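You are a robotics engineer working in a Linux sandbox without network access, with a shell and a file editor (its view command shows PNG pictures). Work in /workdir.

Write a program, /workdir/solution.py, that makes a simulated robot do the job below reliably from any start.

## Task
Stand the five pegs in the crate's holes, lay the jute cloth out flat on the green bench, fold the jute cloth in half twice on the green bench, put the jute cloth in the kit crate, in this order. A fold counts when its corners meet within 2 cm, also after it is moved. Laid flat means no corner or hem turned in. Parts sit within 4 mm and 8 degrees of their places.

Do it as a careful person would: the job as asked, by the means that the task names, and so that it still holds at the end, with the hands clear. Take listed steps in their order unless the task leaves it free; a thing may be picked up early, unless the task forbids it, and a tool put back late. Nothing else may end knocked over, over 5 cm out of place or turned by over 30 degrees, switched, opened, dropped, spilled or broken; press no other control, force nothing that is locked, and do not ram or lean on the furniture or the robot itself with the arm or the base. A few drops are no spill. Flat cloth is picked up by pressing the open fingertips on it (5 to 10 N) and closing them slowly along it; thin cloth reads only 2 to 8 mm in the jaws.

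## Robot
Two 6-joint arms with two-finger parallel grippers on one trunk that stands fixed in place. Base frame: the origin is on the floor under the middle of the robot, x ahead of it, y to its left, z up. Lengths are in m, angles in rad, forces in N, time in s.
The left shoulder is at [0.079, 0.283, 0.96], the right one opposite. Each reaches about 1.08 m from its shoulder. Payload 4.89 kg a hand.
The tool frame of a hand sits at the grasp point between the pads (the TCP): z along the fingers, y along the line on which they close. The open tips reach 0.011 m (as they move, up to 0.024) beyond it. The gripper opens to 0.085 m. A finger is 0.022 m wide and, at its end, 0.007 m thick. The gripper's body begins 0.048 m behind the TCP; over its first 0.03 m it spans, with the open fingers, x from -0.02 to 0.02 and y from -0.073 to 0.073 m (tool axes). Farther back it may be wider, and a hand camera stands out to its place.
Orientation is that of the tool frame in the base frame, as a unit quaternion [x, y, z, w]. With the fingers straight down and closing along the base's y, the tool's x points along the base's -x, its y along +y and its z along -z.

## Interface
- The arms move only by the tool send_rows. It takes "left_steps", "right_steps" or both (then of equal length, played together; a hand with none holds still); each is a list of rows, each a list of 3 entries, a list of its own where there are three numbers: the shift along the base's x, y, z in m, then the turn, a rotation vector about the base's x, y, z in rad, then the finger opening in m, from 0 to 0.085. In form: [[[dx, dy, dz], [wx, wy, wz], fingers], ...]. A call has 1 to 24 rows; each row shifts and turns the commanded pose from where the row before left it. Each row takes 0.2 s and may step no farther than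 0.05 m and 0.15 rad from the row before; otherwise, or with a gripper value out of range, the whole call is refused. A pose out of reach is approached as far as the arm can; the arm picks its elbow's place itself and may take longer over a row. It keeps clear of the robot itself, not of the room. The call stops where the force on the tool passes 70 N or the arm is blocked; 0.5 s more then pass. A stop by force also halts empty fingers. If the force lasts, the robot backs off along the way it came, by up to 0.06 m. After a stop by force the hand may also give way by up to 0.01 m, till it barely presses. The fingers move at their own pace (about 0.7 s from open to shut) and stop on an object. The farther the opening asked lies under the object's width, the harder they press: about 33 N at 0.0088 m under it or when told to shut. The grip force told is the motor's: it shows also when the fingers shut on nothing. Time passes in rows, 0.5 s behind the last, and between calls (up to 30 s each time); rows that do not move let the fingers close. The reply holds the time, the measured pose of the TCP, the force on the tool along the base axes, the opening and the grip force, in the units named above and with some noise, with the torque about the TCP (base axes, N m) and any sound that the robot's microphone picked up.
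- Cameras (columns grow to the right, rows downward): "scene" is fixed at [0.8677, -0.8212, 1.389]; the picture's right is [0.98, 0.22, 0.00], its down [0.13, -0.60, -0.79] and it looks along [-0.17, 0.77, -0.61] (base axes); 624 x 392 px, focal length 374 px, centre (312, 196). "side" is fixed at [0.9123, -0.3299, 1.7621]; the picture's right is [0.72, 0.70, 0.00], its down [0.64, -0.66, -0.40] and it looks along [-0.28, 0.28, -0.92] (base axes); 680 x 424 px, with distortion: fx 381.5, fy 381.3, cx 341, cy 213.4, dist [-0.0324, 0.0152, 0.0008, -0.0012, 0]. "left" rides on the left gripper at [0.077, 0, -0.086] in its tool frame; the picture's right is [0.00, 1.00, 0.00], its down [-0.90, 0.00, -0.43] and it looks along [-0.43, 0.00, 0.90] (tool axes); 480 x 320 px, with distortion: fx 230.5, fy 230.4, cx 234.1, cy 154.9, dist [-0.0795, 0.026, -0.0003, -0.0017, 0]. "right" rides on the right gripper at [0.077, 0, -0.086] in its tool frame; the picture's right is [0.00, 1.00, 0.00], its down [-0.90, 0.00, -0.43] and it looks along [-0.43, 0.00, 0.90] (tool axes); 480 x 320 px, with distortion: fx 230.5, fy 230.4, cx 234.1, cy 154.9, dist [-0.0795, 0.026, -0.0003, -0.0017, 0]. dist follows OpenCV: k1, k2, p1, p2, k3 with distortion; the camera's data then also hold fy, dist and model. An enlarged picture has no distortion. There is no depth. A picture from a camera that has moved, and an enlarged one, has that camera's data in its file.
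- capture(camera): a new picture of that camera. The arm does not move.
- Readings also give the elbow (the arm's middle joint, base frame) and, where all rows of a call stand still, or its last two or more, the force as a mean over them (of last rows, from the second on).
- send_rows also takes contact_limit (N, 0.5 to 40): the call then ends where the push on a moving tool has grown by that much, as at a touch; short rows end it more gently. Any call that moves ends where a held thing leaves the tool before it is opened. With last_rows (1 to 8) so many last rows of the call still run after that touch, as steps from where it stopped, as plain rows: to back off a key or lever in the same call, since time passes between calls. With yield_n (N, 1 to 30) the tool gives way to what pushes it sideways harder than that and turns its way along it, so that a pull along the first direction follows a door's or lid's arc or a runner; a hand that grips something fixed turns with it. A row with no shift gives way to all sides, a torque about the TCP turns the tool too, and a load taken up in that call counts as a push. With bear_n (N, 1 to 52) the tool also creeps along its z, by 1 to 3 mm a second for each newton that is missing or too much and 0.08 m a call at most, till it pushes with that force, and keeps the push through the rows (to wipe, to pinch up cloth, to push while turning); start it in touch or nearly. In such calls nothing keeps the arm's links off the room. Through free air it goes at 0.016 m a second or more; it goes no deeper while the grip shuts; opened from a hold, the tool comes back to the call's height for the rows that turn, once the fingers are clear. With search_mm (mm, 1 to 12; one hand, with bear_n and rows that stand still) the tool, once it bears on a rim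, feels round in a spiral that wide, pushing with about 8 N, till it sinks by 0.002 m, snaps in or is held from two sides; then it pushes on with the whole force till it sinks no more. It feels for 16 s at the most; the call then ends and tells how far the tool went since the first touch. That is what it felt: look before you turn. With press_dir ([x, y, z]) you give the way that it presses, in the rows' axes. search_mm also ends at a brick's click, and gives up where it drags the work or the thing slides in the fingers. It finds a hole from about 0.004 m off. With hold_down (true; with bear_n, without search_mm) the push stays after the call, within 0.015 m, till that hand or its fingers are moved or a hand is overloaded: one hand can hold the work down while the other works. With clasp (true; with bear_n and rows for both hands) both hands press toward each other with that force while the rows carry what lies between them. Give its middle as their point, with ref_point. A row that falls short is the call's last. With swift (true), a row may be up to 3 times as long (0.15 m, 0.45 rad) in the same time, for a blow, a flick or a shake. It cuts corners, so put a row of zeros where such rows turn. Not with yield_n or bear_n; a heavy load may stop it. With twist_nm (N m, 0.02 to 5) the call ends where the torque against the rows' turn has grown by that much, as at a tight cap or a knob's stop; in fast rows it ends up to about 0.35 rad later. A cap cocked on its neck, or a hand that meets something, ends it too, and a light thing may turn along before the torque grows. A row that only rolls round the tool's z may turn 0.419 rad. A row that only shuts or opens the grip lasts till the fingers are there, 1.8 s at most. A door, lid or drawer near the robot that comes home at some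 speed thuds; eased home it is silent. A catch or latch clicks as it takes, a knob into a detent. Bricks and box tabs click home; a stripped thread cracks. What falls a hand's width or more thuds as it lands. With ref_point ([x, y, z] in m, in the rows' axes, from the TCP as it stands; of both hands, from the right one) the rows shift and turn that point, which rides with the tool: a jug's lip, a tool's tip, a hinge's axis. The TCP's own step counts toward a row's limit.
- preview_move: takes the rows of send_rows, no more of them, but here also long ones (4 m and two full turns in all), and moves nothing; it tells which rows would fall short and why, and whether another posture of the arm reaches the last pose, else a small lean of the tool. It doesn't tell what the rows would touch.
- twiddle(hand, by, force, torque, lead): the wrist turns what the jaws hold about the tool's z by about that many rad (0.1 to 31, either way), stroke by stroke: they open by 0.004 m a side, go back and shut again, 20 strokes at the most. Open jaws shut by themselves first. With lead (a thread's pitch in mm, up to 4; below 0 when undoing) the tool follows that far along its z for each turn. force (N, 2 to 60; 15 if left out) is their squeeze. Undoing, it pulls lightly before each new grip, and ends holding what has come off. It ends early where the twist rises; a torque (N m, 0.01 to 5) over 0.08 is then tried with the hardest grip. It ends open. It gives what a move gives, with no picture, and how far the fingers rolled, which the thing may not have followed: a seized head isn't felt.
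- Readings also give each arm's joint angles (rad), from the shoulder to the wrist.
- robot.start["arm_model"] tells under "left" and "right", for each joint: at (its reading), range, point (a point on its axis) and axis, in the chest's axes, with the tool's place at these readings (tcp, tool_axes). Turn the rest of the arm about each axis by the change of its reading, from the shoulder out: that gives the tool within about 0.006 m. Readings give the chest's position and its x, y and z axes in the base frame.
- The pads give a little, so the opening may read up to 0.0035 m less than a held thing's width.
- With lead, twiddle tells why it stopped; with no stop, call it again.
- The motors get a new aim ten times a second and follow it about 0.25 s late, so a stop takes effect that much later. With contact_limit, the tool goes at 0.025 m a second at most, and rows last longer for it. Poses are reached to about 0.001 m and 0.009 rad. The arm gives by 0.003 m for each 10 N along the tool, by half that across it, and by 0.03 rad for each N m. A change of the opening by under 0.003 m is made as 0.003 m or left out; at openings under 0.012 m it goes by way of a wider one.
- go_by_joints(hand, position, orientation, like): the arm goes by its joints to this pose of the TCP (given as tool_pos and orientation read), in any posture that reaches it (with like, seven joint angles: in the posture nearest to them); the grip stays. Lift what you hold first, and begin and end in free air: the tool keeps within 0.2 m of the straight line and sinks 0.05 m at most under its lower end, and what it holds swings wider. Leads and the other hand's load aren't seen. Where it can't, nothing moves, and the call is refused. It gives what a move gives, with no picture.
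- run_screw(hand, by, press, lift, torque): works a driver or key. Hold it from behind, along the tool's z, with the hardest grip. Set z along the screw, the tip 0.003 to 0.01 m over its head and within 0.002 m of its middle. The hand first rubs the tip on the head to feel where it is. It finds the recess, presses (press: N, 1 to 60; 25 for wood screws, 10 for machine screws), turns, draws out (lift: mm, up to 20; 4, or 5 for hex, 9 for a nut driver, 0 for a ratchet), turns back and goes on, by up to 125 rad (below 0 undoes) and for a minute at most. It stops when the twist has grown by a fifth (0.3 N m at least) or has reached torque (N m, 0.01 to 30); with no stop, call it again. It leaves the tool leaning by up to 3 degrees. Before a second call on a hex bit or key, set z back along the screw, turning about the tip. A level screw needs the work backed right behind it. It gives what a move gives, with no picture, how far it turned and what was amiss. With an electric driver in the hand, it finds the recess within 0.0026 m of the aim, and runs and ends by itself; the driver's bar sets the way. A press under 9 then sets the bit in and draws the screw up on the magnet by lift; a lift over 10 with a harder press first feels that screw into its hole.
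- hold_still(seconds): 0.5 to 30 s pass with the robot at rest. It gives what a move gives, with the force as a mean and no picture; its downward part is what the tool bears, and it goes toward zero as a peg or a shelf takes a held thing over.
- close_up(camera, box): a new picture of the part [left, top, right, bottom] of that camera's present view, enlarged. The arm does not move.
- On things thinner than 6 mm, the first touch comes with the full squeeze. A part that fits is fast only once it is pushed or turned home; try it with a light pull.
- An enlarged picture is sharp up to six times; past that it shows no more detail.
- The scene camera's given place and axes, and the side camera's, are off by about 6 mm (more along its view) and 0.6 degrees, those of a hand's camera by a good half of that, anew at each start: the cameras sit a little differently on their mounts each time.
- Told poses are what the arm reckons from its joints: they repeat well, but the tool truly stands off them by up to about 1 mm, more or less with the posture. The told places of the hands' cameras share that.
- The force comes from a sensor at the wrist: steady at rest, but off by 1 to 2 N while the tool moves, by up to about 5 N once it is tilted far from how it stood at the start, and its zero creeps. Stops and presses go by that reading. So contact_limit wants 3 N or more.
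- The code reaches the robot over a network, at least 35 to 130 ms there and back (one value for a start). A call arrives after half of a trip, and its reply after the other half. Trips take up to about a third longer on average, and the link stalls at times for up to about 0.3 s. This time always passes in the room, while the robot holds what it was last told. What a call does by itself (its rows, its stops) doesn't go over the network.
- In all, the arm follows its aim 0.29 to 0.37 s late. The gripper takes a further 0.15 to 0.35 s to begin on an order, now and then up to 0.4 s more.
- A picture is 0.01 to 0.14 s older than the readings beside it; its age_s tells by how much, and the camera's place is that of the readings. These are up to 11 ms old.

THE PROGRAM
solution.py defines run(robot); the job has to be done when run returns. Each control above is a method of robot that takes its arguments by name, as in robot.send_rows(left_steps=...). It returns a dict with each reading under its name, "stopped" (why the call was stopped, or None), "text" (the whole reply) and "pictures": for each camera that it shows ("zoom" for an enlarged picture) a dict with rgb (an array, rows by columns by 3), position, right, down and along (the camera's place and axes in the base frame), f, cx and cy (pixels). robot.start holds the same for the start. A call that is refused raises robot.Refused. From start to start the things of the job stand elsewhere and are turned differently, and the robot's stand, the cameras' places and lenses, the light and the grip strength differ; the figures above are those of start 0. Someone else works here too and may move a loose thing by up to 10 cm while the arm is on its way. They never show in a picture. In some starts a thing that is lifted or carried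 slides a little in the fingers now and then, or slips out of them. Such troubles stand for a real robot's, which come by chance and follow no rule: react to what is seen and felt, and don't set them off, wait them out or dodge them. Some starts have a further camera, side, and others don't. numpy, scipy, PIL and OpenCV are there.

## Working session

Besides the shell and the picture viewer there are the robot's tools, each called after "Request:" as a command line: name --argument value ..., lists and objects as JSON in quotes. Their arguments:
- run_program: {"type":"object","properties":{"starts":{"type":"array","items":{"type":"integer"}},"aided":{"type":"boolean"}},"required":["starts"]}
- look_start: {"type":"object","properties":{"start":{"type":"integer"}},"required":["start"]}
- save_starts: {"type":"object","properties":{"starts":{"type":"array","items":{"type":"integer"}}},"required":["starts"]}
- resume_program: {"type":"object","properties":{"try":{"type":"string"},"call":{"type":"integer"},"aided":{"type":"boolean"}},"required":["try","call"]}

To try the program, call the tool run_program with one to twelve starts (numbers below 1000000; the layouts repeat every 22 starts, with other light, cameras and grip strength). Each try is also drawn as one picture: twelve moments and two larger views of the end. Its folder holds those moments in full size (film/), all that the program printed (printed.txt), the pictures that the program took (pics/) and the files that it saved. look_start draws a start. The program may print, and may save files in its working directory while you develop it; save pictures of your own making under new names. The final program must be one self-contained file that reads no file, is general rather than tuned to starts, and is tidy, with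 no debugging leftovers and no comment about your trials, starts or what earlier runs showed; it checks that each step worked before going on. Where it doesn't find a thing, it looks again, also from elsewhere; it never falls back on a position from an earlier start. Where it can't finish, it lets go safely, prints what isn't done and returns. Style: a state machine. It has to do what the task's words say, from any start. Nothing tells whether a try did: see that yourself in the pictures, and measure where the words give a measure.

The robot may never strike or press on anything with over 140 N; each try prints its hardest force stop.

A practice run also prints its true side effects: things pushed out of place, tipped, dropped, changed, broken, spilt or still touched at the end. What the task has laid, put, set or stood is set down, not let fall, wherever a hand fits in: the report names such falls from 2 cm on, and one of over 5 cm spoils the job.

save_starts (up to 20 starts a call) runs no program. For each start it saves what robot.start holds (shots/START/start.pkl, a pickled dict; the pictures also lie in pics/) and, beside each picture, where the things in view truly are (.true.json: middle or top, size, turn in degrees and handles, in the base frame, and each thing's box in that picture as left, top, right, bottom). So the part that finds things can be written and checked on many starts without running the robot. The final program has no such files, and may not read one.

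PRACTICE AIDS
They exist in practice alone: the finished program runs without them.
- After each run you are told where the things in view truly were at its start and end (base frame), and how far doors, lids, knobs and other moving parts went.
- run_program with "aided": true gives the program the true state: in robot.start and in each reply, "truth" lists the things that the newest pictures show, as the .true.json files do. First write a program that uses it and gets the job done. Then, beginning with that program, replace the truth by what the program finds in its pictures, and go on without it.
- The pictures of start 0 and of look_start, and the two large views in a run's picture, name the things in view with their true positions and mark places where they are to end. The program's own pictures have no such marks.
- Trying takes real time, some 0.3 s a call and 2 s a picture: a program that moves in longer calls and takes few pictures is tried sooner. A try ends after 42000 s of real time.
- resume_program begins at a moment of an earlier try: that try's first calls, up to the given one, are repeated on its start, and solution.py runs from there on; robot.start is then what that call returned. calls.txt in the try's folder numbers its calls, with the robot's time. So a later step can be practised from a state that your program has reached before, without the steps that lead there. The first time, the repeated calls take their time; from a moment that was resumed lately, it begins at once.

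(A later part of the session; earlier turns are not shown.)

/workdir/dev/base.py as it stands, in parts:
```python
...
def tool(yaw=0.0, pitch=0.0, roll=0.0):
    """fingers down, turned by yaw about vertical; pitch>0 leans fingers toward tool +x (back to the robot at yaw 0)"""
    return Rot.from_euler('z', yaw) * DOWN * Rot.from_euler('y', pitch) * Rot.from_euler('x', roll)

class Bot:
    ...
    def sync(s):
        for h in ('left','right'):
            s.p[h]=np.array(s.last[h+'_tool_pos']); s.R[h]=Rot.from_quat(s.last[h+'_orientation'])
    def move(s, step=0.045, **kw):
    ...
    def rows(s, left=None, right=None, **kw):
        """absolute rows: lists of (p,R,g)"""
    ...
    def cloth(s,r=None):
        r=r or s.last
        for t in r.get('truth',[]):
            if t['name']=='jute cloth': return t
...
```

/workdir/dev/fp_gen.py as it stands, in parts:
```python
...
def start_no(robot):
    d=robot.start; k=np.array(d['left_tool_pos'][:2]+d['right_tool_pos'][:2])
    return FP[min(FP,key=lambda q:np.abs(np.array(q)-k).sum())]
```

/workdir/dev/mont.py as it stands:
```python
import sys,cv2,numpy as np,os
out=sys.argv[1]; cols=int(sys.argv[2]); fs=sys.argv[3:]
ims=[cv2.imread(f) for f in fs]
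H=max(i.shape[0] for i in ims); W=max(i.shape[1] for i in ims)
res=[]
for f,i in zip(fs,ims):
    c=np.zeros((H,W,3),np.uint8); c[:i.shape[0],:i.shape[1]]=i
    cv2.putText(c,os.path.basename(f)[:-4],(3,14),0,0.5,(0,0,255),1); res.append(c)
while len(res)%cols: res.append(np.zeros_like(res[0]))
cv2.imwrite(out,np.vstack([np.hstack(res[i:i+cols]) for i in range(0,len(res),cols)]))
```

Request:
run_program --starts '[3,25,2,24]' --aided true

```text
start 3: the program ran to its end; ended at 32 s after 23 calls; force stops 0; side effects: none; picture: runs/006_start3/film.png
truly, at the start (base frame, m): ground peg middle [0.691, 0.36, 0.798], turned -127.0 degrees; ground peg middle [0.749, 0.376, 0.798], turned -127.0 degrees; ground peg middle [0.749, 0.316, 0.798], turned -127.0 degrees; ground peg middle [0.806, 0.333, 0.798], turned -127.0 degrees; ground peg middle [0.806, 0.273, 0.798], turned -127.0 degrees; jute cloth middle [0.867, -0.004, 0.744], its own corners [[0.724, 0.157, 0.741], [0.723, -0.187, 0.742], [0.755, -0.087, 0.742], [0.865, 0.066, 0.743]], 56% lying open; green bench top [0.86, -0.01, 0.74], turned -90.0 degrees; kit crate top [0.839, -0.37, 0.745], turned -90.0 degrees; peg block middle [0.766, 0.336, 0.757], turned -127.0 degrees
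truly, at the end (base frame, m): ground peg middle [0.691, 0.36, 0.798], turned -127.0 degrees; ground peg middle [0.749, 0.376, 0.798], turned -127.0 degrees; ground peg middle [0.749, 0.316, 0.798], turned -127.0 degrees; ground peg middle [0.806, 0.333, 0.798], turned -127.0 degrees; ground peg middle [0.806, 0.273, 0.798], turned -127.0 degrees; jute cloth middle [0.866, -0.005, 0.744], its own corners [[0.72, 0.158, 0.741], [0.717, -0.187, 0.741], [0.753, -0.086, 0.742], [0.865, 0.066, 0.743]], 56% lying open; green bench top [0.86, -0.01, 0.74], turned -90.0 degrees; kit crate top [0.839, -0.37, 0.745], turned -90.0 degrees; peg block middle [0.766, 0.336, 0.757], turned -127.0 degrees; kit crate middle [0.82, -0.37, 0.76], turned -90.0 degrees
over t=4.7 stop= None | l [0.7291, 0.1409, 0.7685] F[1.2, -0.4, -0.3] gap 0.0195 gf 0.1 | r [0.7309, -0.1709, 0.7684] F[0.4, -1.0, 0.3] gap 0.0247 gf 0.1
  cloth  [[0.724, 0.157, 0.741], [0.723, -0.187, 0.742], [0.755, -0.087, 0.742], [0.865, 0.066, 0.743]] 0.56 0.779
  cloth  [[0.724, 0.157, 0.741], [0.723, -0.187, 0.742], [0.755, -0.087, 0.742], [0.865, 0.066, 0.743]] 0.56 0.779
pinch t=13.5 stop= None | l [0.7295, 0.1411, 0.7652] F[1.5, -0.1, 5.9] gap 0.0 gf 24.9 | r [0.7314, -0.1708, 0.7655] F[1.1, -1.6, 6.3] gap 0.0 gf 17.5
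  cloth  [[0.721, 0.158, 0.741], [0.72, -0.187, 0.741], [0.753, -0.086, 0.742], [0.865, 0.066, 0.743]] 0.56 0.779
  cloth  [[0.721, 0.158, 0.741], [0.72, -0.187, 0.741], [0.753, -0.086, 0.742], [0.865, 0.066, 0.743]] 0.56 0.779
lift t=14.8 stop= stopped in row 3 (right hand): the held thing left the tool; the commanded pose is now the measured one | l [0.7292, 0.1412, 0.8169] F[0.1, -0.8, -0.3] gap 0.0 gf 25.2 | r [0.7302, -0.1703, 0.8173] F[0.3, 0.0, -0.1] gap 0.0 gf 17.4
     > stopped in row 3 (right hand): the held thing left the tool; the commanded pose is now the measured one
  cloth  [[0.72, 0.158, 0.741], [0.717, -0.187, 0.741], [0.753, -0.086, 0.742], [0.865, 0.066, 0.743]] 0.56 0.779
  cloth  [[0.72, 0.158, 0.741], [0.717, -0.187, 0.741], [0.753, -0.086, 0.742], [0.865, 0.066, 0.743]] 0.56 0.779
end t=26.7 stop= None | l [1.0201, 0.1455, 0.7756] F[-0.5, 0.2, 1.9] gap 0.0 gf 25.2 | r [1.0196, -0.166, 0.7757] F[-0.8, 1.2, 1.2] gap 0.0 gf 16.9
  cloth  [[0.72, 0.158, 0.741], [0.717, -0.187, 0.741], [0.753, -0.086, 0.742], [0.865, 0.066, 0.743]] 0.56 0.779
open t=28.3 stop= None | l [1.0201, 0.1457, 0.7749] F[-0.9, -0.1, 1.7] gap 0.02 gf 0.1 | r [1.0198, -0.1662, 0.7748] F[-0.7, 1.4, 1.3] gap 0.02 gf 0.0
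up t=29.6 stop= None | l [1.0293, 0.1458, 0.8296] F[-0.7, 0.8, 1.3] gap 0.02 gf 0.1 | r [1.0298, -0.1659, 0.8291] F[-0.6, 1.1, 0.5] gap 0.02 gf 0.1
  cloth  [[0.72, 0.158, 0.741], [0.717, -0.187, 0.741], [0.753, -0.086, 0.742], [0.865, 0.066, 0.743]] 0.56 0.779
  cloth  [[0.72, 0.158, 0.741], [0.717, -0.187, 0.741], [0.753, -0.086, 0.742], [0.865, 0.066, 0.743]] 0.56 0.779

start 25: the program ran to its end; ended at 29 s after 23 calls; force stops 0; side effects: none; picture: runs/006_start25/film.png
truly, at the start (base frame, m): ground peg middle [0.691, 0.36, 0.798], turned -127.0 degrees; ground peg middle [0.749, 0.376, 0.798], turned -127.0 degrees; ground peg middle [0.749, 0.316, 0.798], turned -127.0 degrees; ground peg middle [0.806, 0.333, 0.798], turned -127.0 degrees; ground peg middle [0.806, 0.273, 0.798], turned -127.0 degrees; jute cloth middle [0.867, -0.004, 0.744], its own corners [[0.724, 0.157, 0.741], [0.723, -0.187, 0.742], [0.755, -0.087, 0.742], [0.865, 0.066, 0.743]], 56% lying open; green bench top [0.86, -0.01, 0.74], turned -90.0 degrees; kit crate top [0.839, -0.37, 0.745], turned -90.0 degrees; kit crate middle [0.82, -0.37, 0.76], turned -90.0 degrees; peg block middle [0.766, 0.336, 0.757], turned -127.0 degrees
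truly, at the end (base frame, m): ground peg middle [0.691, 0.36, 0.798], turned -127.0 degrees; ground peg middle [0.749, 0.376, 0.798], turned -127.0 degrees; ground peg middle [0.749, 0.316, 0.798], turned -127.0 degrees; ground peg middle [0.806, 0.333, 0.798], turned -127.0 degrees; ground peg middle [0.806, 0.273, 0.798], turned -127.0 degrees; jute cloth middle [0.771, 0.115, 0.748], its own corners [[1.055, 0.147, 0.747], [0.729, 0.184, 0.755], [0.729, 0.126, 0.741], [0.634, 0.159, 0.772]], 27% lying open; green bench top [0.86, -0.01, 0.74], turned -90.0 degrees; kit crate top [0.839, -0.37, 0.745], turned -90.0 degrees; peg block middle [0.766, 0.336, 0.757], turned -127.0 degrees; kit crate middle [0.82, -0.37, 0.76], turned -90.0 degrees
over t=4.6 stop= None | l [0.7341, 0.141, 0.7685] F[0.0, -0.7, 0.0] gap 0.0305 gf 0.1 | r [0.7352, -0.1706, 0.769] F[0.0, 0.2, 0.2] gap 0.0156 gf 0.1
  cloth  [[0.724, 0.157, 0.741], [0.723, -0.187, 0.742], [0.755, -0.087, 0.742], [0.865, 0.066, 0.743]] 0.56 0.779
  cloth  [[0.724, 0.157, 0.741], [0.723, -0.187, 0.742], [0.755, -0.087, 0.742], [0.865, 0.066, 0.743]] 0.56 0.779
pinch t=8.4 stop= None | l [0.7349, 0.1409, 0.7658] F[0.9, -1.1, 7.9] gap 0.0019 gf 27.7 | r [0.735, -0.1709, 0.765] F[1.5, 0.2, 8.1] gap 0.0 gf 23.0
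  cloth  [[0.735, 0.155, 0.744], [0.724, -0.187, 0.741], [0.754, -0.087, 0.742], [0.864, 0.066, 0.743]] 0.55 0.778
  cloth  [[0.735, 0.155, 0.744], [0.724, -0.187, 0.741], [0.754, -0.087, 0.742], [0.864, 0.066, 0.743]] 0.55 0.778
lift t=10.1 stop= None | l [0.7333, 0.1408, 0.8218] F[0.2, -0.4, -0.6] gap 0.0019 gf 27.9 | r [0.7343, -0.1708, 0.8214] F[0.1, 0.1, -1.0] gap 0.0 gf 22.2
  cloth  [[0.733, 0.155, 0.8], [0.72, -0.187, 0.742], [0.754, -0.086, 0.742], [0.861, 0.065, 0.744]] 0.54 0.805
  cloth  [[0.733, 0.155, 0.8], [0.72, -0.187, 0.742], [0.754, -0.086, 0.742], [0.861, 0.065, 0.744]] 0.54 0.805
end t=24.6 stop= None | l [1.0182, 0.1469, 0.7711] F[-0.4, 0.2, 0.4] gap 0.0017 gf 27.9 | r [1.0197, -0.1659, 0.7712] F[1.9, 1.7, 0.7] gap 0.0 gf 22.8
  cloth  [[1.03, 0.161, 0.752], [0.73, 0.184, 0.755], [0.729, 0.126, 0.741], [0.634, 0.159, 0.772]] 0.27 0.784
open t=26.0 stop= None | l [1.0185, 0.1457, 0.771] F[-0.2, 0.0, -0.4] gap 0.0197 gf 0.1 | r [1.0197, -0.1659, 0.7712] F[2.2, 1.7, 0.5] gap 0.0199 gf 0.0
up t=27.3 stop= None | l [1.0287, 0.1465, 0.826] F[0.5, -0.2, -0.5] gap 0.0197 gf 0.0 | r [1.0297, -0.1663, 0.8263] F[2.2, 1.5, 0.1] gap 0.0199 gf 0.2
  cloth  [[1.055, 0.147, 0.747], [0.729, 0.184, 0.755], [0.729, 0.126, 0.741], [0.634, 0.159, 0.772]] 0.27 0.784
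  cloth  [[1.055, 0.147, 0.747], [0.729, 0.184, 0.755], [0.729, 0.126, 0.741], [0.634, 0.159, 0.772]] 0.27 0.784

start 2: the program ran to its end; ended at 32 s after 23 calls; force stops 0; side effects: none; picture: runs/006_start2/film.png
truly, at the start (base frame, m): ground peg middle [0.718, 0.284, 0.798], turned -72.0 degrees; ground peg middle [0.737, 0.34, 0.798], turned -72.0 degrees; ground peg middle [0.786, 0.306, 0.798], turned -72.0 degrees; ground peg middle [0.806, 0.363, 0.798], turned -72.0 degrees; ground peg middle [0.855, 0.328, 0.798], turned -72.0 degrees; jute cloth middle [0.778, -0.016, 0.744], its own corners [[0.634, 0.144, 0.741], [0.635, -0.2, 0.742], [0.666, -0.099, 0.742], [0.775, 0.054, 0.743]], 55% lying open; green bench top [0.86, -0.01, 0.74], turned -90.0 degrees; kit crate top [0.839, -0.37, 0.745], turned -90.0 degrees; peg block middle [0.779, 0.332, 0.757], turned -72.0 degrees; kit crate middle [0.82, -0.37, 0.76], turned -90.0 degrees
truly, at the end (base frame, m): ground peg middle [0.718, 0.284, 0.798], turned -72.0 degrees; ground peg middle [0.737, 0.34, 0.798], turned -72.0 degrees; ground peg middle [0.786, 0.306, 0.798], turned -72.0 degrees; ground peg middle [0.806, 0.363, 0.798], turned -72.0 degrees; ground peg middle [0.855, 0.328, 0.798], turned -72.0 degrees; jute cloth middle [0.776, -0.017, 0.744], its own corners [[0.629, 0.144, 0.741], [0.628, -0.2, 0.742], [0.663, -0.098, 0.742], [0.775, 0.054, 0.743]], 56% lying open; green bench top [0.86, -0.01, 0.74], turned -90.0 degrees; kit crate top [0.839, -0.37, 0.745], turned -90.0 degrees; peg block middle [0.779, 0.332, 0.757], turned -72.0 degrees; kit crate middle [0.82, -0.37, 0.76], turned -90.0 degrees
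over t=4.7 stop= None | l [0.6346, 0.1284, 0.7676] F[0.3, 0.1, 0.5] gap 0.0244 gf 0.0 | r [0.638, -0.1846, 0.7674] F[0.2, 0.2, 0.2] gap 0.0348 gf 0.1
  cloth  [[0.634, 0.144, 0.741], [0.635, -0.2, 0.742], [0.666, -0.099, 0.742], [0.775, 0.054, 0.743]] 0.55 0.779
  cloth  [[0.634, 0.144, 0.741], [0.635, -0.2, 0.742], [0.666, -0.099, 0.742], [0.775, 0.054, 0.743]] 0.55 0.779
pinch t=12.9 stop= None | l [0.6347, 0.1286, 0.7652] F[0.6, -0.6, 6.7] gap 0.0 gf 35.0 | r [0.6387, -0.1841, 0.7658] F[0.4, -1.6, 7.3] gap 0.0 gf 14.4
  cloth  [[0.629, 0.145, 0.74], [0.628, -0.198, 0.741], [0.663, -0.098, 0.742], [0.775, 0.054, 0.743]] 0.56 0.779
  cloth  [[0.629, 0.145, 0.74], [0.628, -0.198, 0.741], [0.663, -0.098, 0.742], [0.775, 0.054, 0.743]] 0.56 0.779
lift t=14.6 stop= None | l [0.6346, 0.1288, 0.8219] F[-0.2, 0.2, 0.4] gap 0.0 gf 34.4 | r [0.6374, -0.1847, 0.8229] F[0.0, 0.0, -0.2] gap 0.0 gf 14.9
  cloth  [[0.629, 0.144, 0.741], [0.628, -0.2, 0.742], [0.663, -0.098, 0.742], [0.775, 0.054, 0.743]] 0.56 0.779
  cloth  [[0.629, 0.144, 0.741], [0.628, -0.2, 0.742], [0.663, -0.098, 0.742], [0.775, 0.054, 0.743]] 0.56 0.779
end t=26.9 stop= None | l [1.0194, 0.1467, 0.7718] F[0.2, -1.2, 0.3] gap 0.0 gf 34.8 | r [1.0186, -0.1672, 0.7724] F[-0.6, 1.7, -0.2] gap 0.0 gf 14.2
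  cloth  [[0.629, 0.144, 0.741], [0.628, -0.2, 0.742], [0.663, -0.098, 0.742], [0.775, 0.054, 0.743]] 0.56 0.779
open t=28.4 stop= None | l [1.0195, 0.1468, 0.7714] F[0.8, -0.7, -0.1] gap 0.02 gf 0.1 | r [1.0187, -0.1672, 0.7721] F[-0.1, 1.5, 0.2] gap 0.02 gf 0.1
up t=29.8 stop= None | l [1.0298, 0.1469, 0.8262] F[0.8, -0.9, 0.0] gap 0.02 gf 0.0 | r [1.0289, -0.1667, 0.8268] F[-0.3, 1.6, -1.8] gap 0.02 gf 0.0
  cloth  [[0.629, 0.144, 0.741], [0.628, -0.2, 0.742], [0.663, -0.098, 0.742], [0.775, 0.054, 0.743]] 0.56 0.779
  cloth  [[0.629, 0.144, 0.741], [0.628, -0.2, 0.742], [0.663, -0.098, 0.742], [0.775, 0.054, 0.743]] 0.56 0.779

start 24: the program ran to its end; ended at 35 s after 23 calls; force stops 0; side effects: none; picture: runs/006_start24/film.png
truly, at the start (base frame, m): ground peg middle [0.718, 0.284, 0.798], turned -72.0 degrees; ground peg middle [0.737, 0.34, 0.798], turned -72.0 degrees; ground peg middle [0.786, 0.306, 0.798], turned -72.0 degrees; ground peg middle [0.806, 0.363, 0.798], turned -72.0 degrees; ground peg middle [0.855, 0.328, 0.798], turned -72.0 degrees; jute cloth middle [0.778, -0.016, 0.744], its own corners [[0.634, 0.144, 0.741], [0.635, -0.2, 0.742], [0.666, -0.099, 0.742], [0.775, 0.054, 0.743]], 55% lying open; green bench top [0.86, -0.01, 0.74], turned -90.0 degrees; kit crate top [0.839, -0.37, 0.745], turned -90.0 degrees; peg block middle [0.779, 0.332, 0.757], turned -72.0 degrees; kit crate middle [0.82, -0.37, 0.76], turned -90.0 degrees
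truly, at the end (base frame, m): ground peg middle [0.718, 0.284, 0.798], turned -72.0 degrees; ground peg middle [0.737, 0.34, 0.798], turned -72.0 degrees; ground peg middle [0.786, 0.306, 0.798], turned -72.0 degrees; ground peg middle [0.806, 0.363, 0.798], turned -72.0 degrees; ground peg middle [0.855, 0.328, 0.798], turned -72.0 degrees; jute cloth middle [0.777, -0.016, 0.744], its own corners [[0.631, 0.144, 0.741], [0.633, -0.201, 0.742], [0.666, -0.099, 0.742], [0.775, 0.054, 0.743]], 56% lying open; green bench top [0.86, -0.01, 0.74], turned -90.0 degrees; kit crate top [0.839, -0.37, 0.745], turned -90.0 degrees; peg block middle [0.779, 0.332, 0.757], turned -72.0 degrees; kit crate middle [0.82, -0.37, 0.76], turned -90.0 degrees
over t=4.5 stop= None | l [0.6378, 0.1272, 0.7687] F[-0.3, -1.1, 0.7] gap 0.0129 gf 0.1 | r [0.6447, -0.1831, 0.768] F[-0.7, 0.3, 0.7] gap 0.0123 gf 0.0
  cloth  [[0.634, 0.144, 0.741], [0.635, -0.2, 0.742], [0.666, -0.099, 0.742], [0.775, 0.054, 0.743]] 0.55 0.779
  cloth  [[0.634, 0.144, 0.741], [0.635, -0.2, 0.742], [0.666, -0.099, 0.742], [0.775, 0.054, 0.743]] 0.55 0.779
pinch t=12.4 stop= None | l [0.6377, 0.1279, 0.7652] F[-0.9, 0.1, 7.0] gap 0.0 gf 12.7 | r [0.6452, -0.1835, 0.7651] F[-2.2, -0.3, 7.0] gap 0.0 gf 19.8
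  cloth  [[0.631, 0.145, 0.74], [0.635, -0.2, 0.741], [0.666, -0.099, 0.742], [0.775, 0.054, 0.743]] 0.56 0.779
  cloth  [[0.631, 0.145, 0.74], [0.635, -0.2, 0.741], [0.666, -0.099, 0.742], [0.775, 0.054, 0.743]] 0.56 0.779
lift t=13.9 stop= None | l [0.637, 0.1277, 0.8224] F[-0.2, -0.8, -0.4] gap 0.0 gf 12.7 | r [0.6438, -0.1833, 0.822] F[-0.3, -0.4, 1.1] gap 0.0 gf 20.5
  cloth  [[0.631, 0.144, 0.741], [0.633, -0.201, 0.742], [0.666, -0.099, 0.742], [0.775, 0.054, 0.743]] 0.56 0.779
  cloth  [[0.631, 0.144, 0.741], [0.633, -0.201, 0.742], [0.666, -0.099, 0.742], [0.775, 0.054, 0.743]] 0.56 0.779
end t=28.3 stop= None | l [1.0195, 0.1463, 0.7722] F[0.4, -1.1, -0.7] gap 0.0 gf 12.0 | r [1.0193, -0.1648, 0.7724] F[-0.1, -1.1, -0.5] gap 0.0 gf 19.9
  cloth  [[0.631, 0.144, 0.741], [0.633, -0.201, 0.742], [0.666, -0.099, 0.742], [0.775, 0.054, 0.743]] 0.56 0.779
open t=30.9 stop= None | l [1.0199, 0.1455, 0.7726] F[0.1, -0.5, -1.2] gap 0.0199 gf 0.1 | r [1.0192, -0.1649, 0.7719] F[-0.2, -0.4, 0.4] gap 0.0199 gf 0.1
up t=32.2 stop= None | l [1.0301, 0.1461, 0.827] F[0.6, -0.4, -0.6] gap 0.0199 gf 0.1 | r [1.0293, -0.1657, 0.8264] F[-0.7, -0.9, -0.2] gap 0.0199 gf 0.0
  cloth  [[0.631, 0.144, 0.741], [0.633, -0.201, 0.742], [0.666, -0.099, 0.742], [0.775, 0.054, 0.743]] 0.56 0.779
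  cloth  [[0.631, 0.144, 0.741], [0.633, -0.201, 0.742], [0.666, -0.099, 0.742], [0.775, 0.054, 0.743]] 0.56 0.779
```

```bash
cd /workdir; ls runs; for d in runs/00[6-9]*; do echo $d; cut -c1-230 $d/printed.txt; done
```

```text
003_start0
004_start3
005_start3
006_start2
006_start24
006_start25
006_start3
runs/006_start2
over t=4.7 stop= None | l [0.6346, 0.1284, 0.7676] F[0.3, 0.1, 0.5] gap 0.0244 gf 0.0 | r [0.638, -0.1846, 0.7674] F[0.2, 0.2, 0.2] gap 0.0348 gf 0.1
  cloth  [[0.634, 0.144, 0.741], [0.635, -0.2, 0.742], [0.666, -0.099, 0.742], [0.775, 0.054, 0.743]] 0.55 0.779
  cloth  [[0.634, 0.144, 0.741], [0.635, -0.2, 0.742], [0.666, -0.099, 0.742], [0.775, 0.054, 0.743]] 0.55 0.779
pinch t=12.9 stop= None | l [0.6347, 0.1286, 0.7652] F[0.6, -0.6, 6.7] gap 0.0 gf 35.0 | r [0.6387, -0.1841, 0.7658] F[0.4, -1.6, 7.3] gap 0.0 gf 14.4
  cloth  [[0.629, 0.145, 0.74], [0.628, -0.198, 0.741], [0.663, -0.098, 0.742], [0.775, 0.054, 0.743]] 0.56 0.779
  cloth  [[0.629, 0.145, 0.74], [0.628, -0.198, 0.741], [0.663, -0.098, 0.742], [0.775, 0.054, 0.743]] 0.56 0.779
lift t=14.6 stop= None | l [0.6346, 0.1288, 0.8219] F[-0.2, 0.2, 0.4] gap 0.0 gf 34.4 | r [0.6374, -0.1847, 0.8229] F[0.0, 0.0, -0.2] gap 0.0 gf 14.9
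  cloth  [[0.629, 0.144, 0.741], [0.628, -0.2, 0.742], [0.663, -0.098, 0.742], [0.775, 0.054, 0.743]] 0.56 0.779
  cloth  [[0.629, 0.144, 0.741], [0.628, -0.2, 0.742], [0.663, -0.098, 0.742], [0.775, 0.054, 0.743]] 0.56 0.779
end t=26.9 stop= None | l [1.0194, 0.1467, 0.7718] F[0.2, -1.2, 0.3] gap 0.0 gf 34.8 | r [1.0186, -0.1672, 0.7724] F[-0.6, 1.7, -0.2] gap 0.0 gf 14.2
  cloth  [[0.629, 0.144, 0.741], [0.628, -0.2, 0.742], [0.663, -0.098, 0.742], [0.775, 0.054, 0.743]] 0.56 0.779
open t=28.4 stop= None | l [1.0195, 0.1468, 0.7714] F[0.8, -0.7, -0.1] gap 0.02 gf 0.1 | r [1.0187, -0.1672, 0.7721] F[-0.1, 1.5, 0.2] gap 0.02 gf 0.1
up t=29.8 stop= None | l [1.0298, 0.1469, 0.8262] F[0.8, -0.9, 0.0] gap 0.02 gf 0.0 | r [1.0289, -0.1667, 0.8268] F[-0.3, 1.6, -1.8] gap 0.02 gf 0.0
  cloth  [[0.629, 0.144, 0.741], [0.628, -0.2, 0.742], [0.663, -0.098, 0.742], [0.775, 0.054, 0.743]] 0.56 0.779
  cloth  [[0.629, 0.144, 0.741], [0.628, -0.2, 0.742], [0.663, -0.098, 0.742], [0.775, 0.054, 0.743]] 0.56 0.779
runs/006_start24
over t=4.5 stop= None | l [0.6378, 0.1272, 0.7687] F[-0.3, -1.1, 0.7] gap 0.0129 gf 0.1 | r [0.6447, -0.1831, 0.768] F[-0.7, 0.3, 0.7] gap 0.0123 gf 0.0
  cloth  [[0.634, 0.144, 0.741], [0.635, -0.2, 0.742], [0.666, -0.099, 0.742], [0.775, 0.054, 0.743]] 0.55 0.779
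  cloth  [[0.634, 0.144, 0.741], [0.635, -0.2, 0.742], [0.666, -0.099, 0.742], [0.775, 0.054, 0.743]] 0.55 0.779
pinch t=12.4 stop= None | l [0.6377, 0.1279, 0.7652] F[-0.9, 0.1, 7.0] gap 0.0 gf 12.7 | r [0.6452, -0.1835, 0.7651] F[-2.2, -0.3, 7.0] gap 0.0 gf 19.8
  cloth  [[0.631, 0.145, 0.74], [0.635, -0.2, 0.741], [0.666, -0.099, 0.742], [0.775, 0.054, 0.743]] 0.56 0.779
  cloth  [[0.631, 0.145, 0.74], [0.635, -0.2, 0.741], [0.666, -0.099, 0.742], [0.775, 0.054, 0.743]] 0.56 0.779
lift t=13.9 stop= None | l [0.637, 0.1277, 0.8224] F[-0.2, -0.8, -0.4] gap 0.0 gf 12.7 | r [0.6438, -0.1833, 0.822] F[-0.3, -0.4, 1.1] gap 0.0 gf 20.5
  cloth  [[0.631, 0.144, 0.741], [0.633, -0.201, 0.742], [0.666, -0.099, 0.742], [0.775, 0.054, 0.743]] 0.56 0.779
  cloth  [[0.631, 0.144, 0.741], [0.633, -0.201, 0.742], [0.666, -0.099, 0.742], [0.775, 0.054, 0.743]] 0.56 0.779
end t=28.3 stop= None | l [1.0195, 0.1463, 0.7722] F[0.4, -1.1, -0.7] gap 0.0 gf 12.0 | r [1.0193, -0.1648, 0.7724] F[-0.1, -1.1, -0.5] gap 0.0 gf 19.9
  cloth  [[0.631, 0.144, 0.741], [0.633, -0.201, 0.742], [0.666, -0.099, 0.742], [0.775, 0.054, 0.743]] 0.56 0.779
open t=30.9 stop= None | l [1.0199, 0.1455, 0.7726] F[0.1, -0.5, -1.2] gap 0.0199 gf 0.1 | r [1.0192, -0.1649, 0.7719] F[-0.2, -0.4, 0.4] gap 0.0199 gf 0.1
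up t=32.2 stop= None | l [1.0301, 0.1461, 0.827] F[0.6, -0.4, -0.6] gap 0.0199 gf 0.1 | r [1.0293, -0.1657, 0.8264] F[-0.7, -0.9, -0.2] gap 0.0199 gf 0.0
  cloth  [[0.631, 0.144, 0.741], [0.633, -0.201, 0.742], [0.666, -0.099, 0.742], [0.775, 0.054, 0.743]] 0.56 0.779
  cloth  [[0.631, 0.144, 0.741], [0.633, -0.201, 0.742], [0.666, -0.099, 0.742], [0.775, 0.054, 0.743]] 0.56 0.779
runs/006_start25
over t=4.6 stop= None | l [0.7341, 0.141, 0.7685] F[0.0, -0.7, 0.0] gap 0.0305 gf 0.1 | r [0.7352, -0.1706, 0.769] F[0.0, 0.2, 0.2] gap 0.0156 gf 0.1
  cloth  [[0.724, 0.157, 0.741], [0.723, -0.187, 0.742], [0.755, -0.087, 0.742], [0.865, 0.066, 0.743]] 0.56 0.779
  cloth  [[0.724, 0.157, 0.741], [0.723, -0.187, 0.742], [0.755, -0.087, 0.742], [0.865, 0.066, 0.743]] 0.56 0.779
pinch t=8.4 stop= None | l [0.7349, 0.1409, 0.7658] F[0.9, -1.1, 7.9] gap 0.0019 gf 27.7 | r [0.735, -0.1709, 0.765] F[1.5, 0.2, 8.1] gap 0.0 gf 23.0
  cloth  [[0.735, 0.155, 0.744], [0.724, -0.187, 0.741], [0.754, -0.087, 0.742], [0.864, 0.066, 0.743]] 0.55 0.778
  cloth  [[0.735, 0.155, 0.744], [0.724, -0.187, 0.741], [0.754, -0.087, 0.742], [0.864, 0.066, 0.743]] 0.55 0.778
lift t=10.1 stop= None | l [0.7333, 0.1408, 0.8218] F[0.2, -0.4, -0.6] gap 0.0019 gf 27.9 | r [0.7343, -0.1708, 0.8214] F[0.1, 0.1, -1.0] gap 0.0 gf 22.2
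  cloth  [[0.733, 0.155, 0.8], [0.72, -0.187, 0.742], [0.754, -0.086, 0.742], [0.861, 0.065, 0.744]] 0.54 0.805
  cloth  [[0.733, 0.155, 0.8], [0.72, -0.187, 0.742], [0.754, -0.086, 0.742], [0.861, 0.065, 0.744]] 0.54 0.805
end t=24.6 stop= None | l [1.0182, 0.1469, 0.7711] F[-0.4, 0.2, 0.4] gap 0.0017 gf 27.9 | r [1.0197, -0.1659, 0.7712] F[1.9, 1.7, 0.7] gap 0.0 gf 22.8
  cloth  [[1.03, 0.161, 0.752], [0.73, 0.184, 0.755], [0.729, 0.126, 0.741], [0.634, 0.159, 0.772]] 0.27 0.784
open t=26.0 stop= None | l [1.0185, 0.1457, 0.771] F[-0.2, 0.0, -0.4] gap 0.0197 gf 0.1 | r [1.0197, -0.1659, 0.7712] F[2.2, 1.7, 0.5] gap 0.0199 gf 0.0
up t=27.3 stop= None | l [1.0287, 0.1465, 0.826] F[0.5, -0.2, -0.5] gap 0.0197 gf 0.0 | r [1.0297, -0.1663, 0.8263] F[2.2, 1.5, 0.1] gap 0.0199 gf 0.2
  cloth  [[1.055, 0.147, 0.747], [0.729, 0.184, 0.755], [0.729, 0.126, 0.741], [0.634, 0.159, 0.772]] 0.27 0.784
  cloth  [[1.055, 0.147, 0.747], [0.729, 0.184, 0.755], [0.729, 0.126, 0.741], [0.634, 0.159, 0.772]] 0.27 0.784
runs/006_start3
over t=4.7 stop= None | l [0.7291, 0.1409, 0.7685] F[1.2, -0.4, -0.3] gap 0.0195 gf 0.1 | r [0.7309, -0.1709, 0.7684] F[0.4, -1.0, 0.3] gap 0.0247 gf 0.1
  cloth  [[0.724, 0.157, 0.741], [0.723, -0.187, 0.742], [0.755, -0.087, 0.742], [0.865, 0.066, 0.743]] 0.56 0.779
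  cloth  [[0.724, 0.157, 0.741], [0.723, -0.187, 0.742], [0.755, -0.087, 0.742], [0.865, 0.066, 0.743]] 0.56 0.779
pinch t=13.5 stop= None | l [0.7295, 0.1411, 0.7652] F[1.5, -0.1, 5.9] gap 0.0 gf 24.9 | r [0.7314, -0.1708, 0.7655] F[1.1, -1.6, 6.3] gap 0.0 gf 17.5
  cloth  [[0.721, 0.158, 0.741], [0.72, -0.187, 0.741], [0.753, -0.086, 0.742], [0.865, 0.066, 0.743]] 0.56 0.779
  cloth  [[0.721, 0.158, 0.741], [0.72, -0.187, 0.741], [0.753, -0.086, 0.742], [0.865, 0.066, 0.743]] 0.56 0.779
lift t=14.8 stop= stopped in row 3 (right hand): the held thing left the tool; the commanded pose is now the measured one | l [0.7292, 0.1412, 0.8169] F[0.1, -0.8, -0.3] gap 0.0 gf 25.2 | r [0.7302, -0.1703, 0.8173] F[0.3, 0.0, -0
     > stopped in row 3 (right hand): the held thing left the tool; the commanded pose is now the measured one
  cloth  [[0.72, 0.158, 0.741], [0.717, -0.187, 0.741], [0.753, -0.086, 0.742], [0.865, 0.066, 0.743]] 0.56 0.779
  cloth  [[0.72, 0.158, 0.741], [0.717, -0.187, 0.741], [0.753, -0.086, 0.742], [0.865, 0.066, 0.743]] 0.56 0.779
end t=26.7 stop= None | l [1.0201, 0.1455, 0.7756] F[-0.5, 0.2, 1.9] gap 0.0 gf 25.2 | r [1.0196, -0.166, 0.7757] F[-0.8, 1.2, 1.2] gap 0.0 gf 16.9
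  cloth  [[0.72, 0.158, 0.741], [0.717, -0.187, 0.741], [0.753, -0.086, 0.742], [0.865, 0.066, 0.743]] 0.56 0.779
open t=28.3 stop= None | l [1.0201, 0.1457, 0.7749] F[-0.9, -0.1, 1.7] gap 0.02 gf 0.1 | r [1.0198, -0.1662, 0.7748] F[-0.7, 1.4, 1.3] gap 0.02 gf 0.0
up t=29.6 stop= None | l [1.0293, 0.1458, 0.8296] F[-0.7, 0.8, 1.3] gap 0.02 gf 0.1 | r [1.0298, -0.1659, 0.8291] F[-0.6, 1.1, 0.5] gap 0.02 gf 0.1
  cloth  [[0.72, 0.158, 0.741], [0.717, -0.187, 0.741], [0.753, -0.086, 0.742], [0.865, 0.066, 0.743]] 0.56 0.779
  cloth  [[0.72, 0.158, 0.741], [0.717, -0.187, 0.741], [0.753, -0.086, 0.742], [0.865, 0.066, 0.743]] 0.56 0.779
```

```bash
cd /workdir; ls runs/006_start25/pics/*zoom.png; python3 dev/mont.py pics/m.png 3 $(ls runs/006_start25/pics/*zoom.png | sed -n '1p;3p;5p;4p;7p;8p') $(ls runs/006_start3/pics/*zoom.png | sed -n '2p;4p;6p')
```

```text
runs/006_start25/pics/003_zoom.png
runs/006_start25/pics/004_zoom.png
runs/006_start25/pics/007_zoom.png
runs/006_start25/pics/008_zoom.png
runs/006_start25/pics/010_zoom.png
runs/006_start25/pics/011_zoom.png
runs/006_start25/pics/022_zoom.png
runs/006_start25/pics/025_zoom.png
runs/006_start25/pics/027_zoom.png
```

View /workdir/pics/m.png

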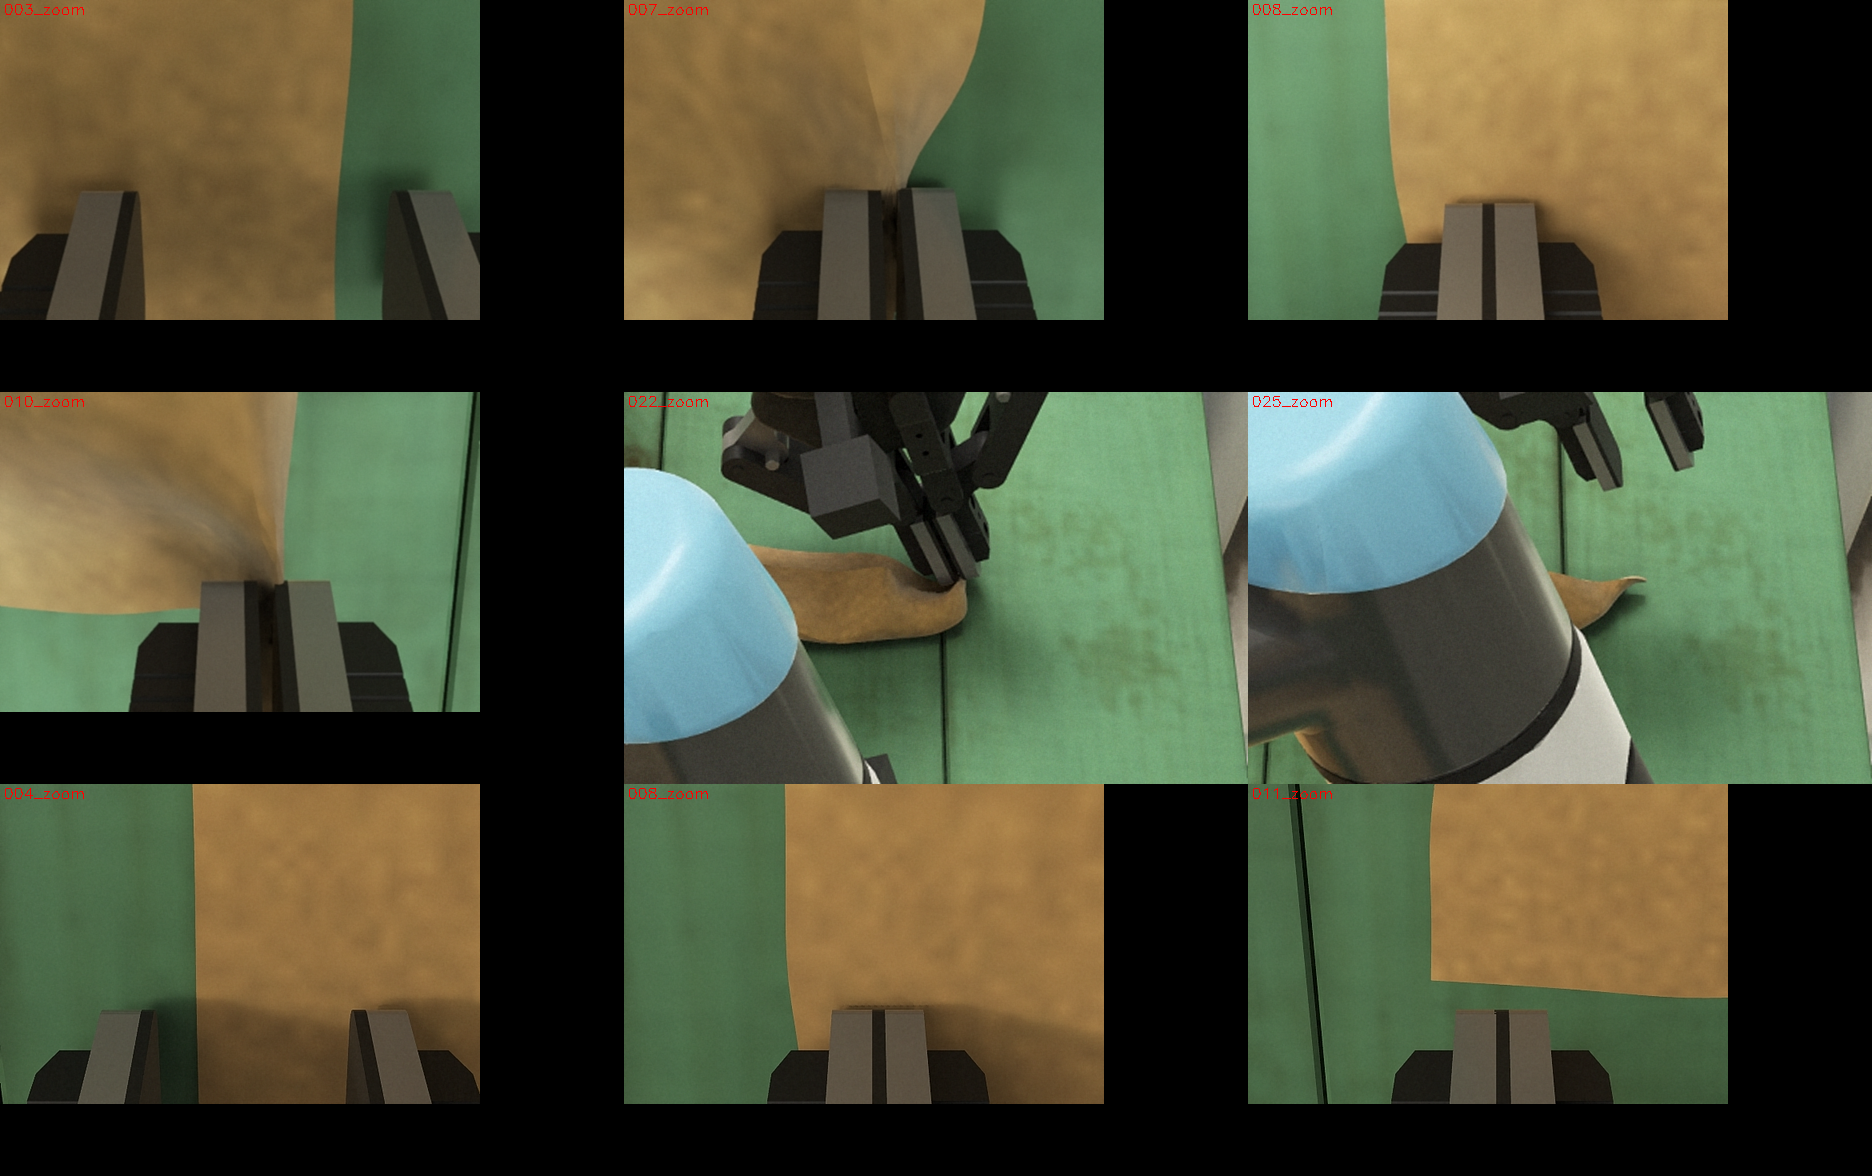

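```bash
cd /workdir; cat >> dev/base.py <<'E'
import json
def log(**k):
    with open('log.jsonl','a') as f: f.write(json.dumps(k,default=lambda o:np.round(o,4).tolist())+'\n')
def truth_corners(b):
    c=b.cloth()
    return np.array(c['own_corners'])
E
cat > dev/e5.py <<'E'
def run(robot):
    b=Bot(robot); s=start_no(robot); rng=np.random.default_rng(s)
    C=truth_corners(b); C0=C.copy()
    for trial in range(9):
        e=C[0]-C[1]; e[2]=0; W=np.linalg.norm(e); e/=W; n=np.array([e[1],-e[0],0]); yaw=np.arctan2(n[1],n[0])
        F=float(rng.choice([5,9])); steps=int(rng.choice([1,4]))
        tg={};par={}
        for h,Ck,sg in (('left',C[0],-1),('right',C[1],1)):
            d=float(rng.choice([24,28,32,36])); o=float(rng.choice([-7,-3,1,5])); tilt=float(rng.choice([0,0,0.04])); sd=float(rng.choice([11,20]))
            P=Ck+n*(d-o)/2000+sg*e*sd/1000; P[2]=0.7675
            R=Rot.from_rotvec(-e*tilt)*tool(yaw-sg*np.pi/2)
            P=P-(R.apply([0,0,0.023])-[0,0,-0.023])
            tg[h]=(P,R,(d+o)/1000); par[h]=dict(d=d,o=o,tilt=tilt,sd=sd)
        b.move(**{h:(p+[0,0,0.03 if trial else 0.08],R,g) for h,(p,R,g) in tg.items()})
        b.move(**{h:(p,R,g) for h,(p,R,g) in tg.items()},step=0.03)
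        G={h:tg[h][2] for h in tg}; t0=b.last['clock']
        b.rows(**{h:[(None,None,G[h])]*4+[(None,None,G[h]*(1-(k+1)/steps)) for k in range(steps)]+[(None,None,0)] for h in tg},bear_n=F); b.sync()
        t1=b.last['clock']; pin={h:b.p[h].copy() for h in tg}; Cp=truth_corners(b)
        b.move(**{h:(b.p[h]+[0,0,0.04],None,None) for h in tg},step=0.02); st=b.last['stopped']
        Cl=truth_corners(b)
        for h,k in (('left',0),('right',1)):
            rel=Cl[k]-b.last[h+'_tool_pos']
            log(s=s,trial=trial,h=h,F=F,steps=steps,dt=t1-t0,W=W,gap=b.last[h+'_finger_gap'],gf=b.last[h+'_gripper_force'],zc=Cl[k][2],n=rel@n,e=rel@e*(1 if k==0 else -1),z=rel[2],stop=bool(st),zp=pin[h][2],**par[h])
        b.move(**{h:(pin[h]+[0,0,0.002]-n*0.004,None,None) for h in tg},step=0.02)
        b.rows(**{h:[(None,None,G[h]+0.004),(b.p[h]+[0,0,0.03],None,None)] for h in tg})
        C=truth_corners(b)
        if trial==0:
            c2=np.array(b.cloth(robot.capture(camera='left'))['own_corners']); log(check=[C,c2,Cl])
        if max(C[:2,2])>0.745 or C[:2,0].min()<0.6 or abs(np.linalg.norm(C[0]-C[1])-0.344)>0.015: log(end=C); break
E
cat dev/base.py dev/fp_gen.py dev/e5.py > solution.py
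```

```text
(no output)
```

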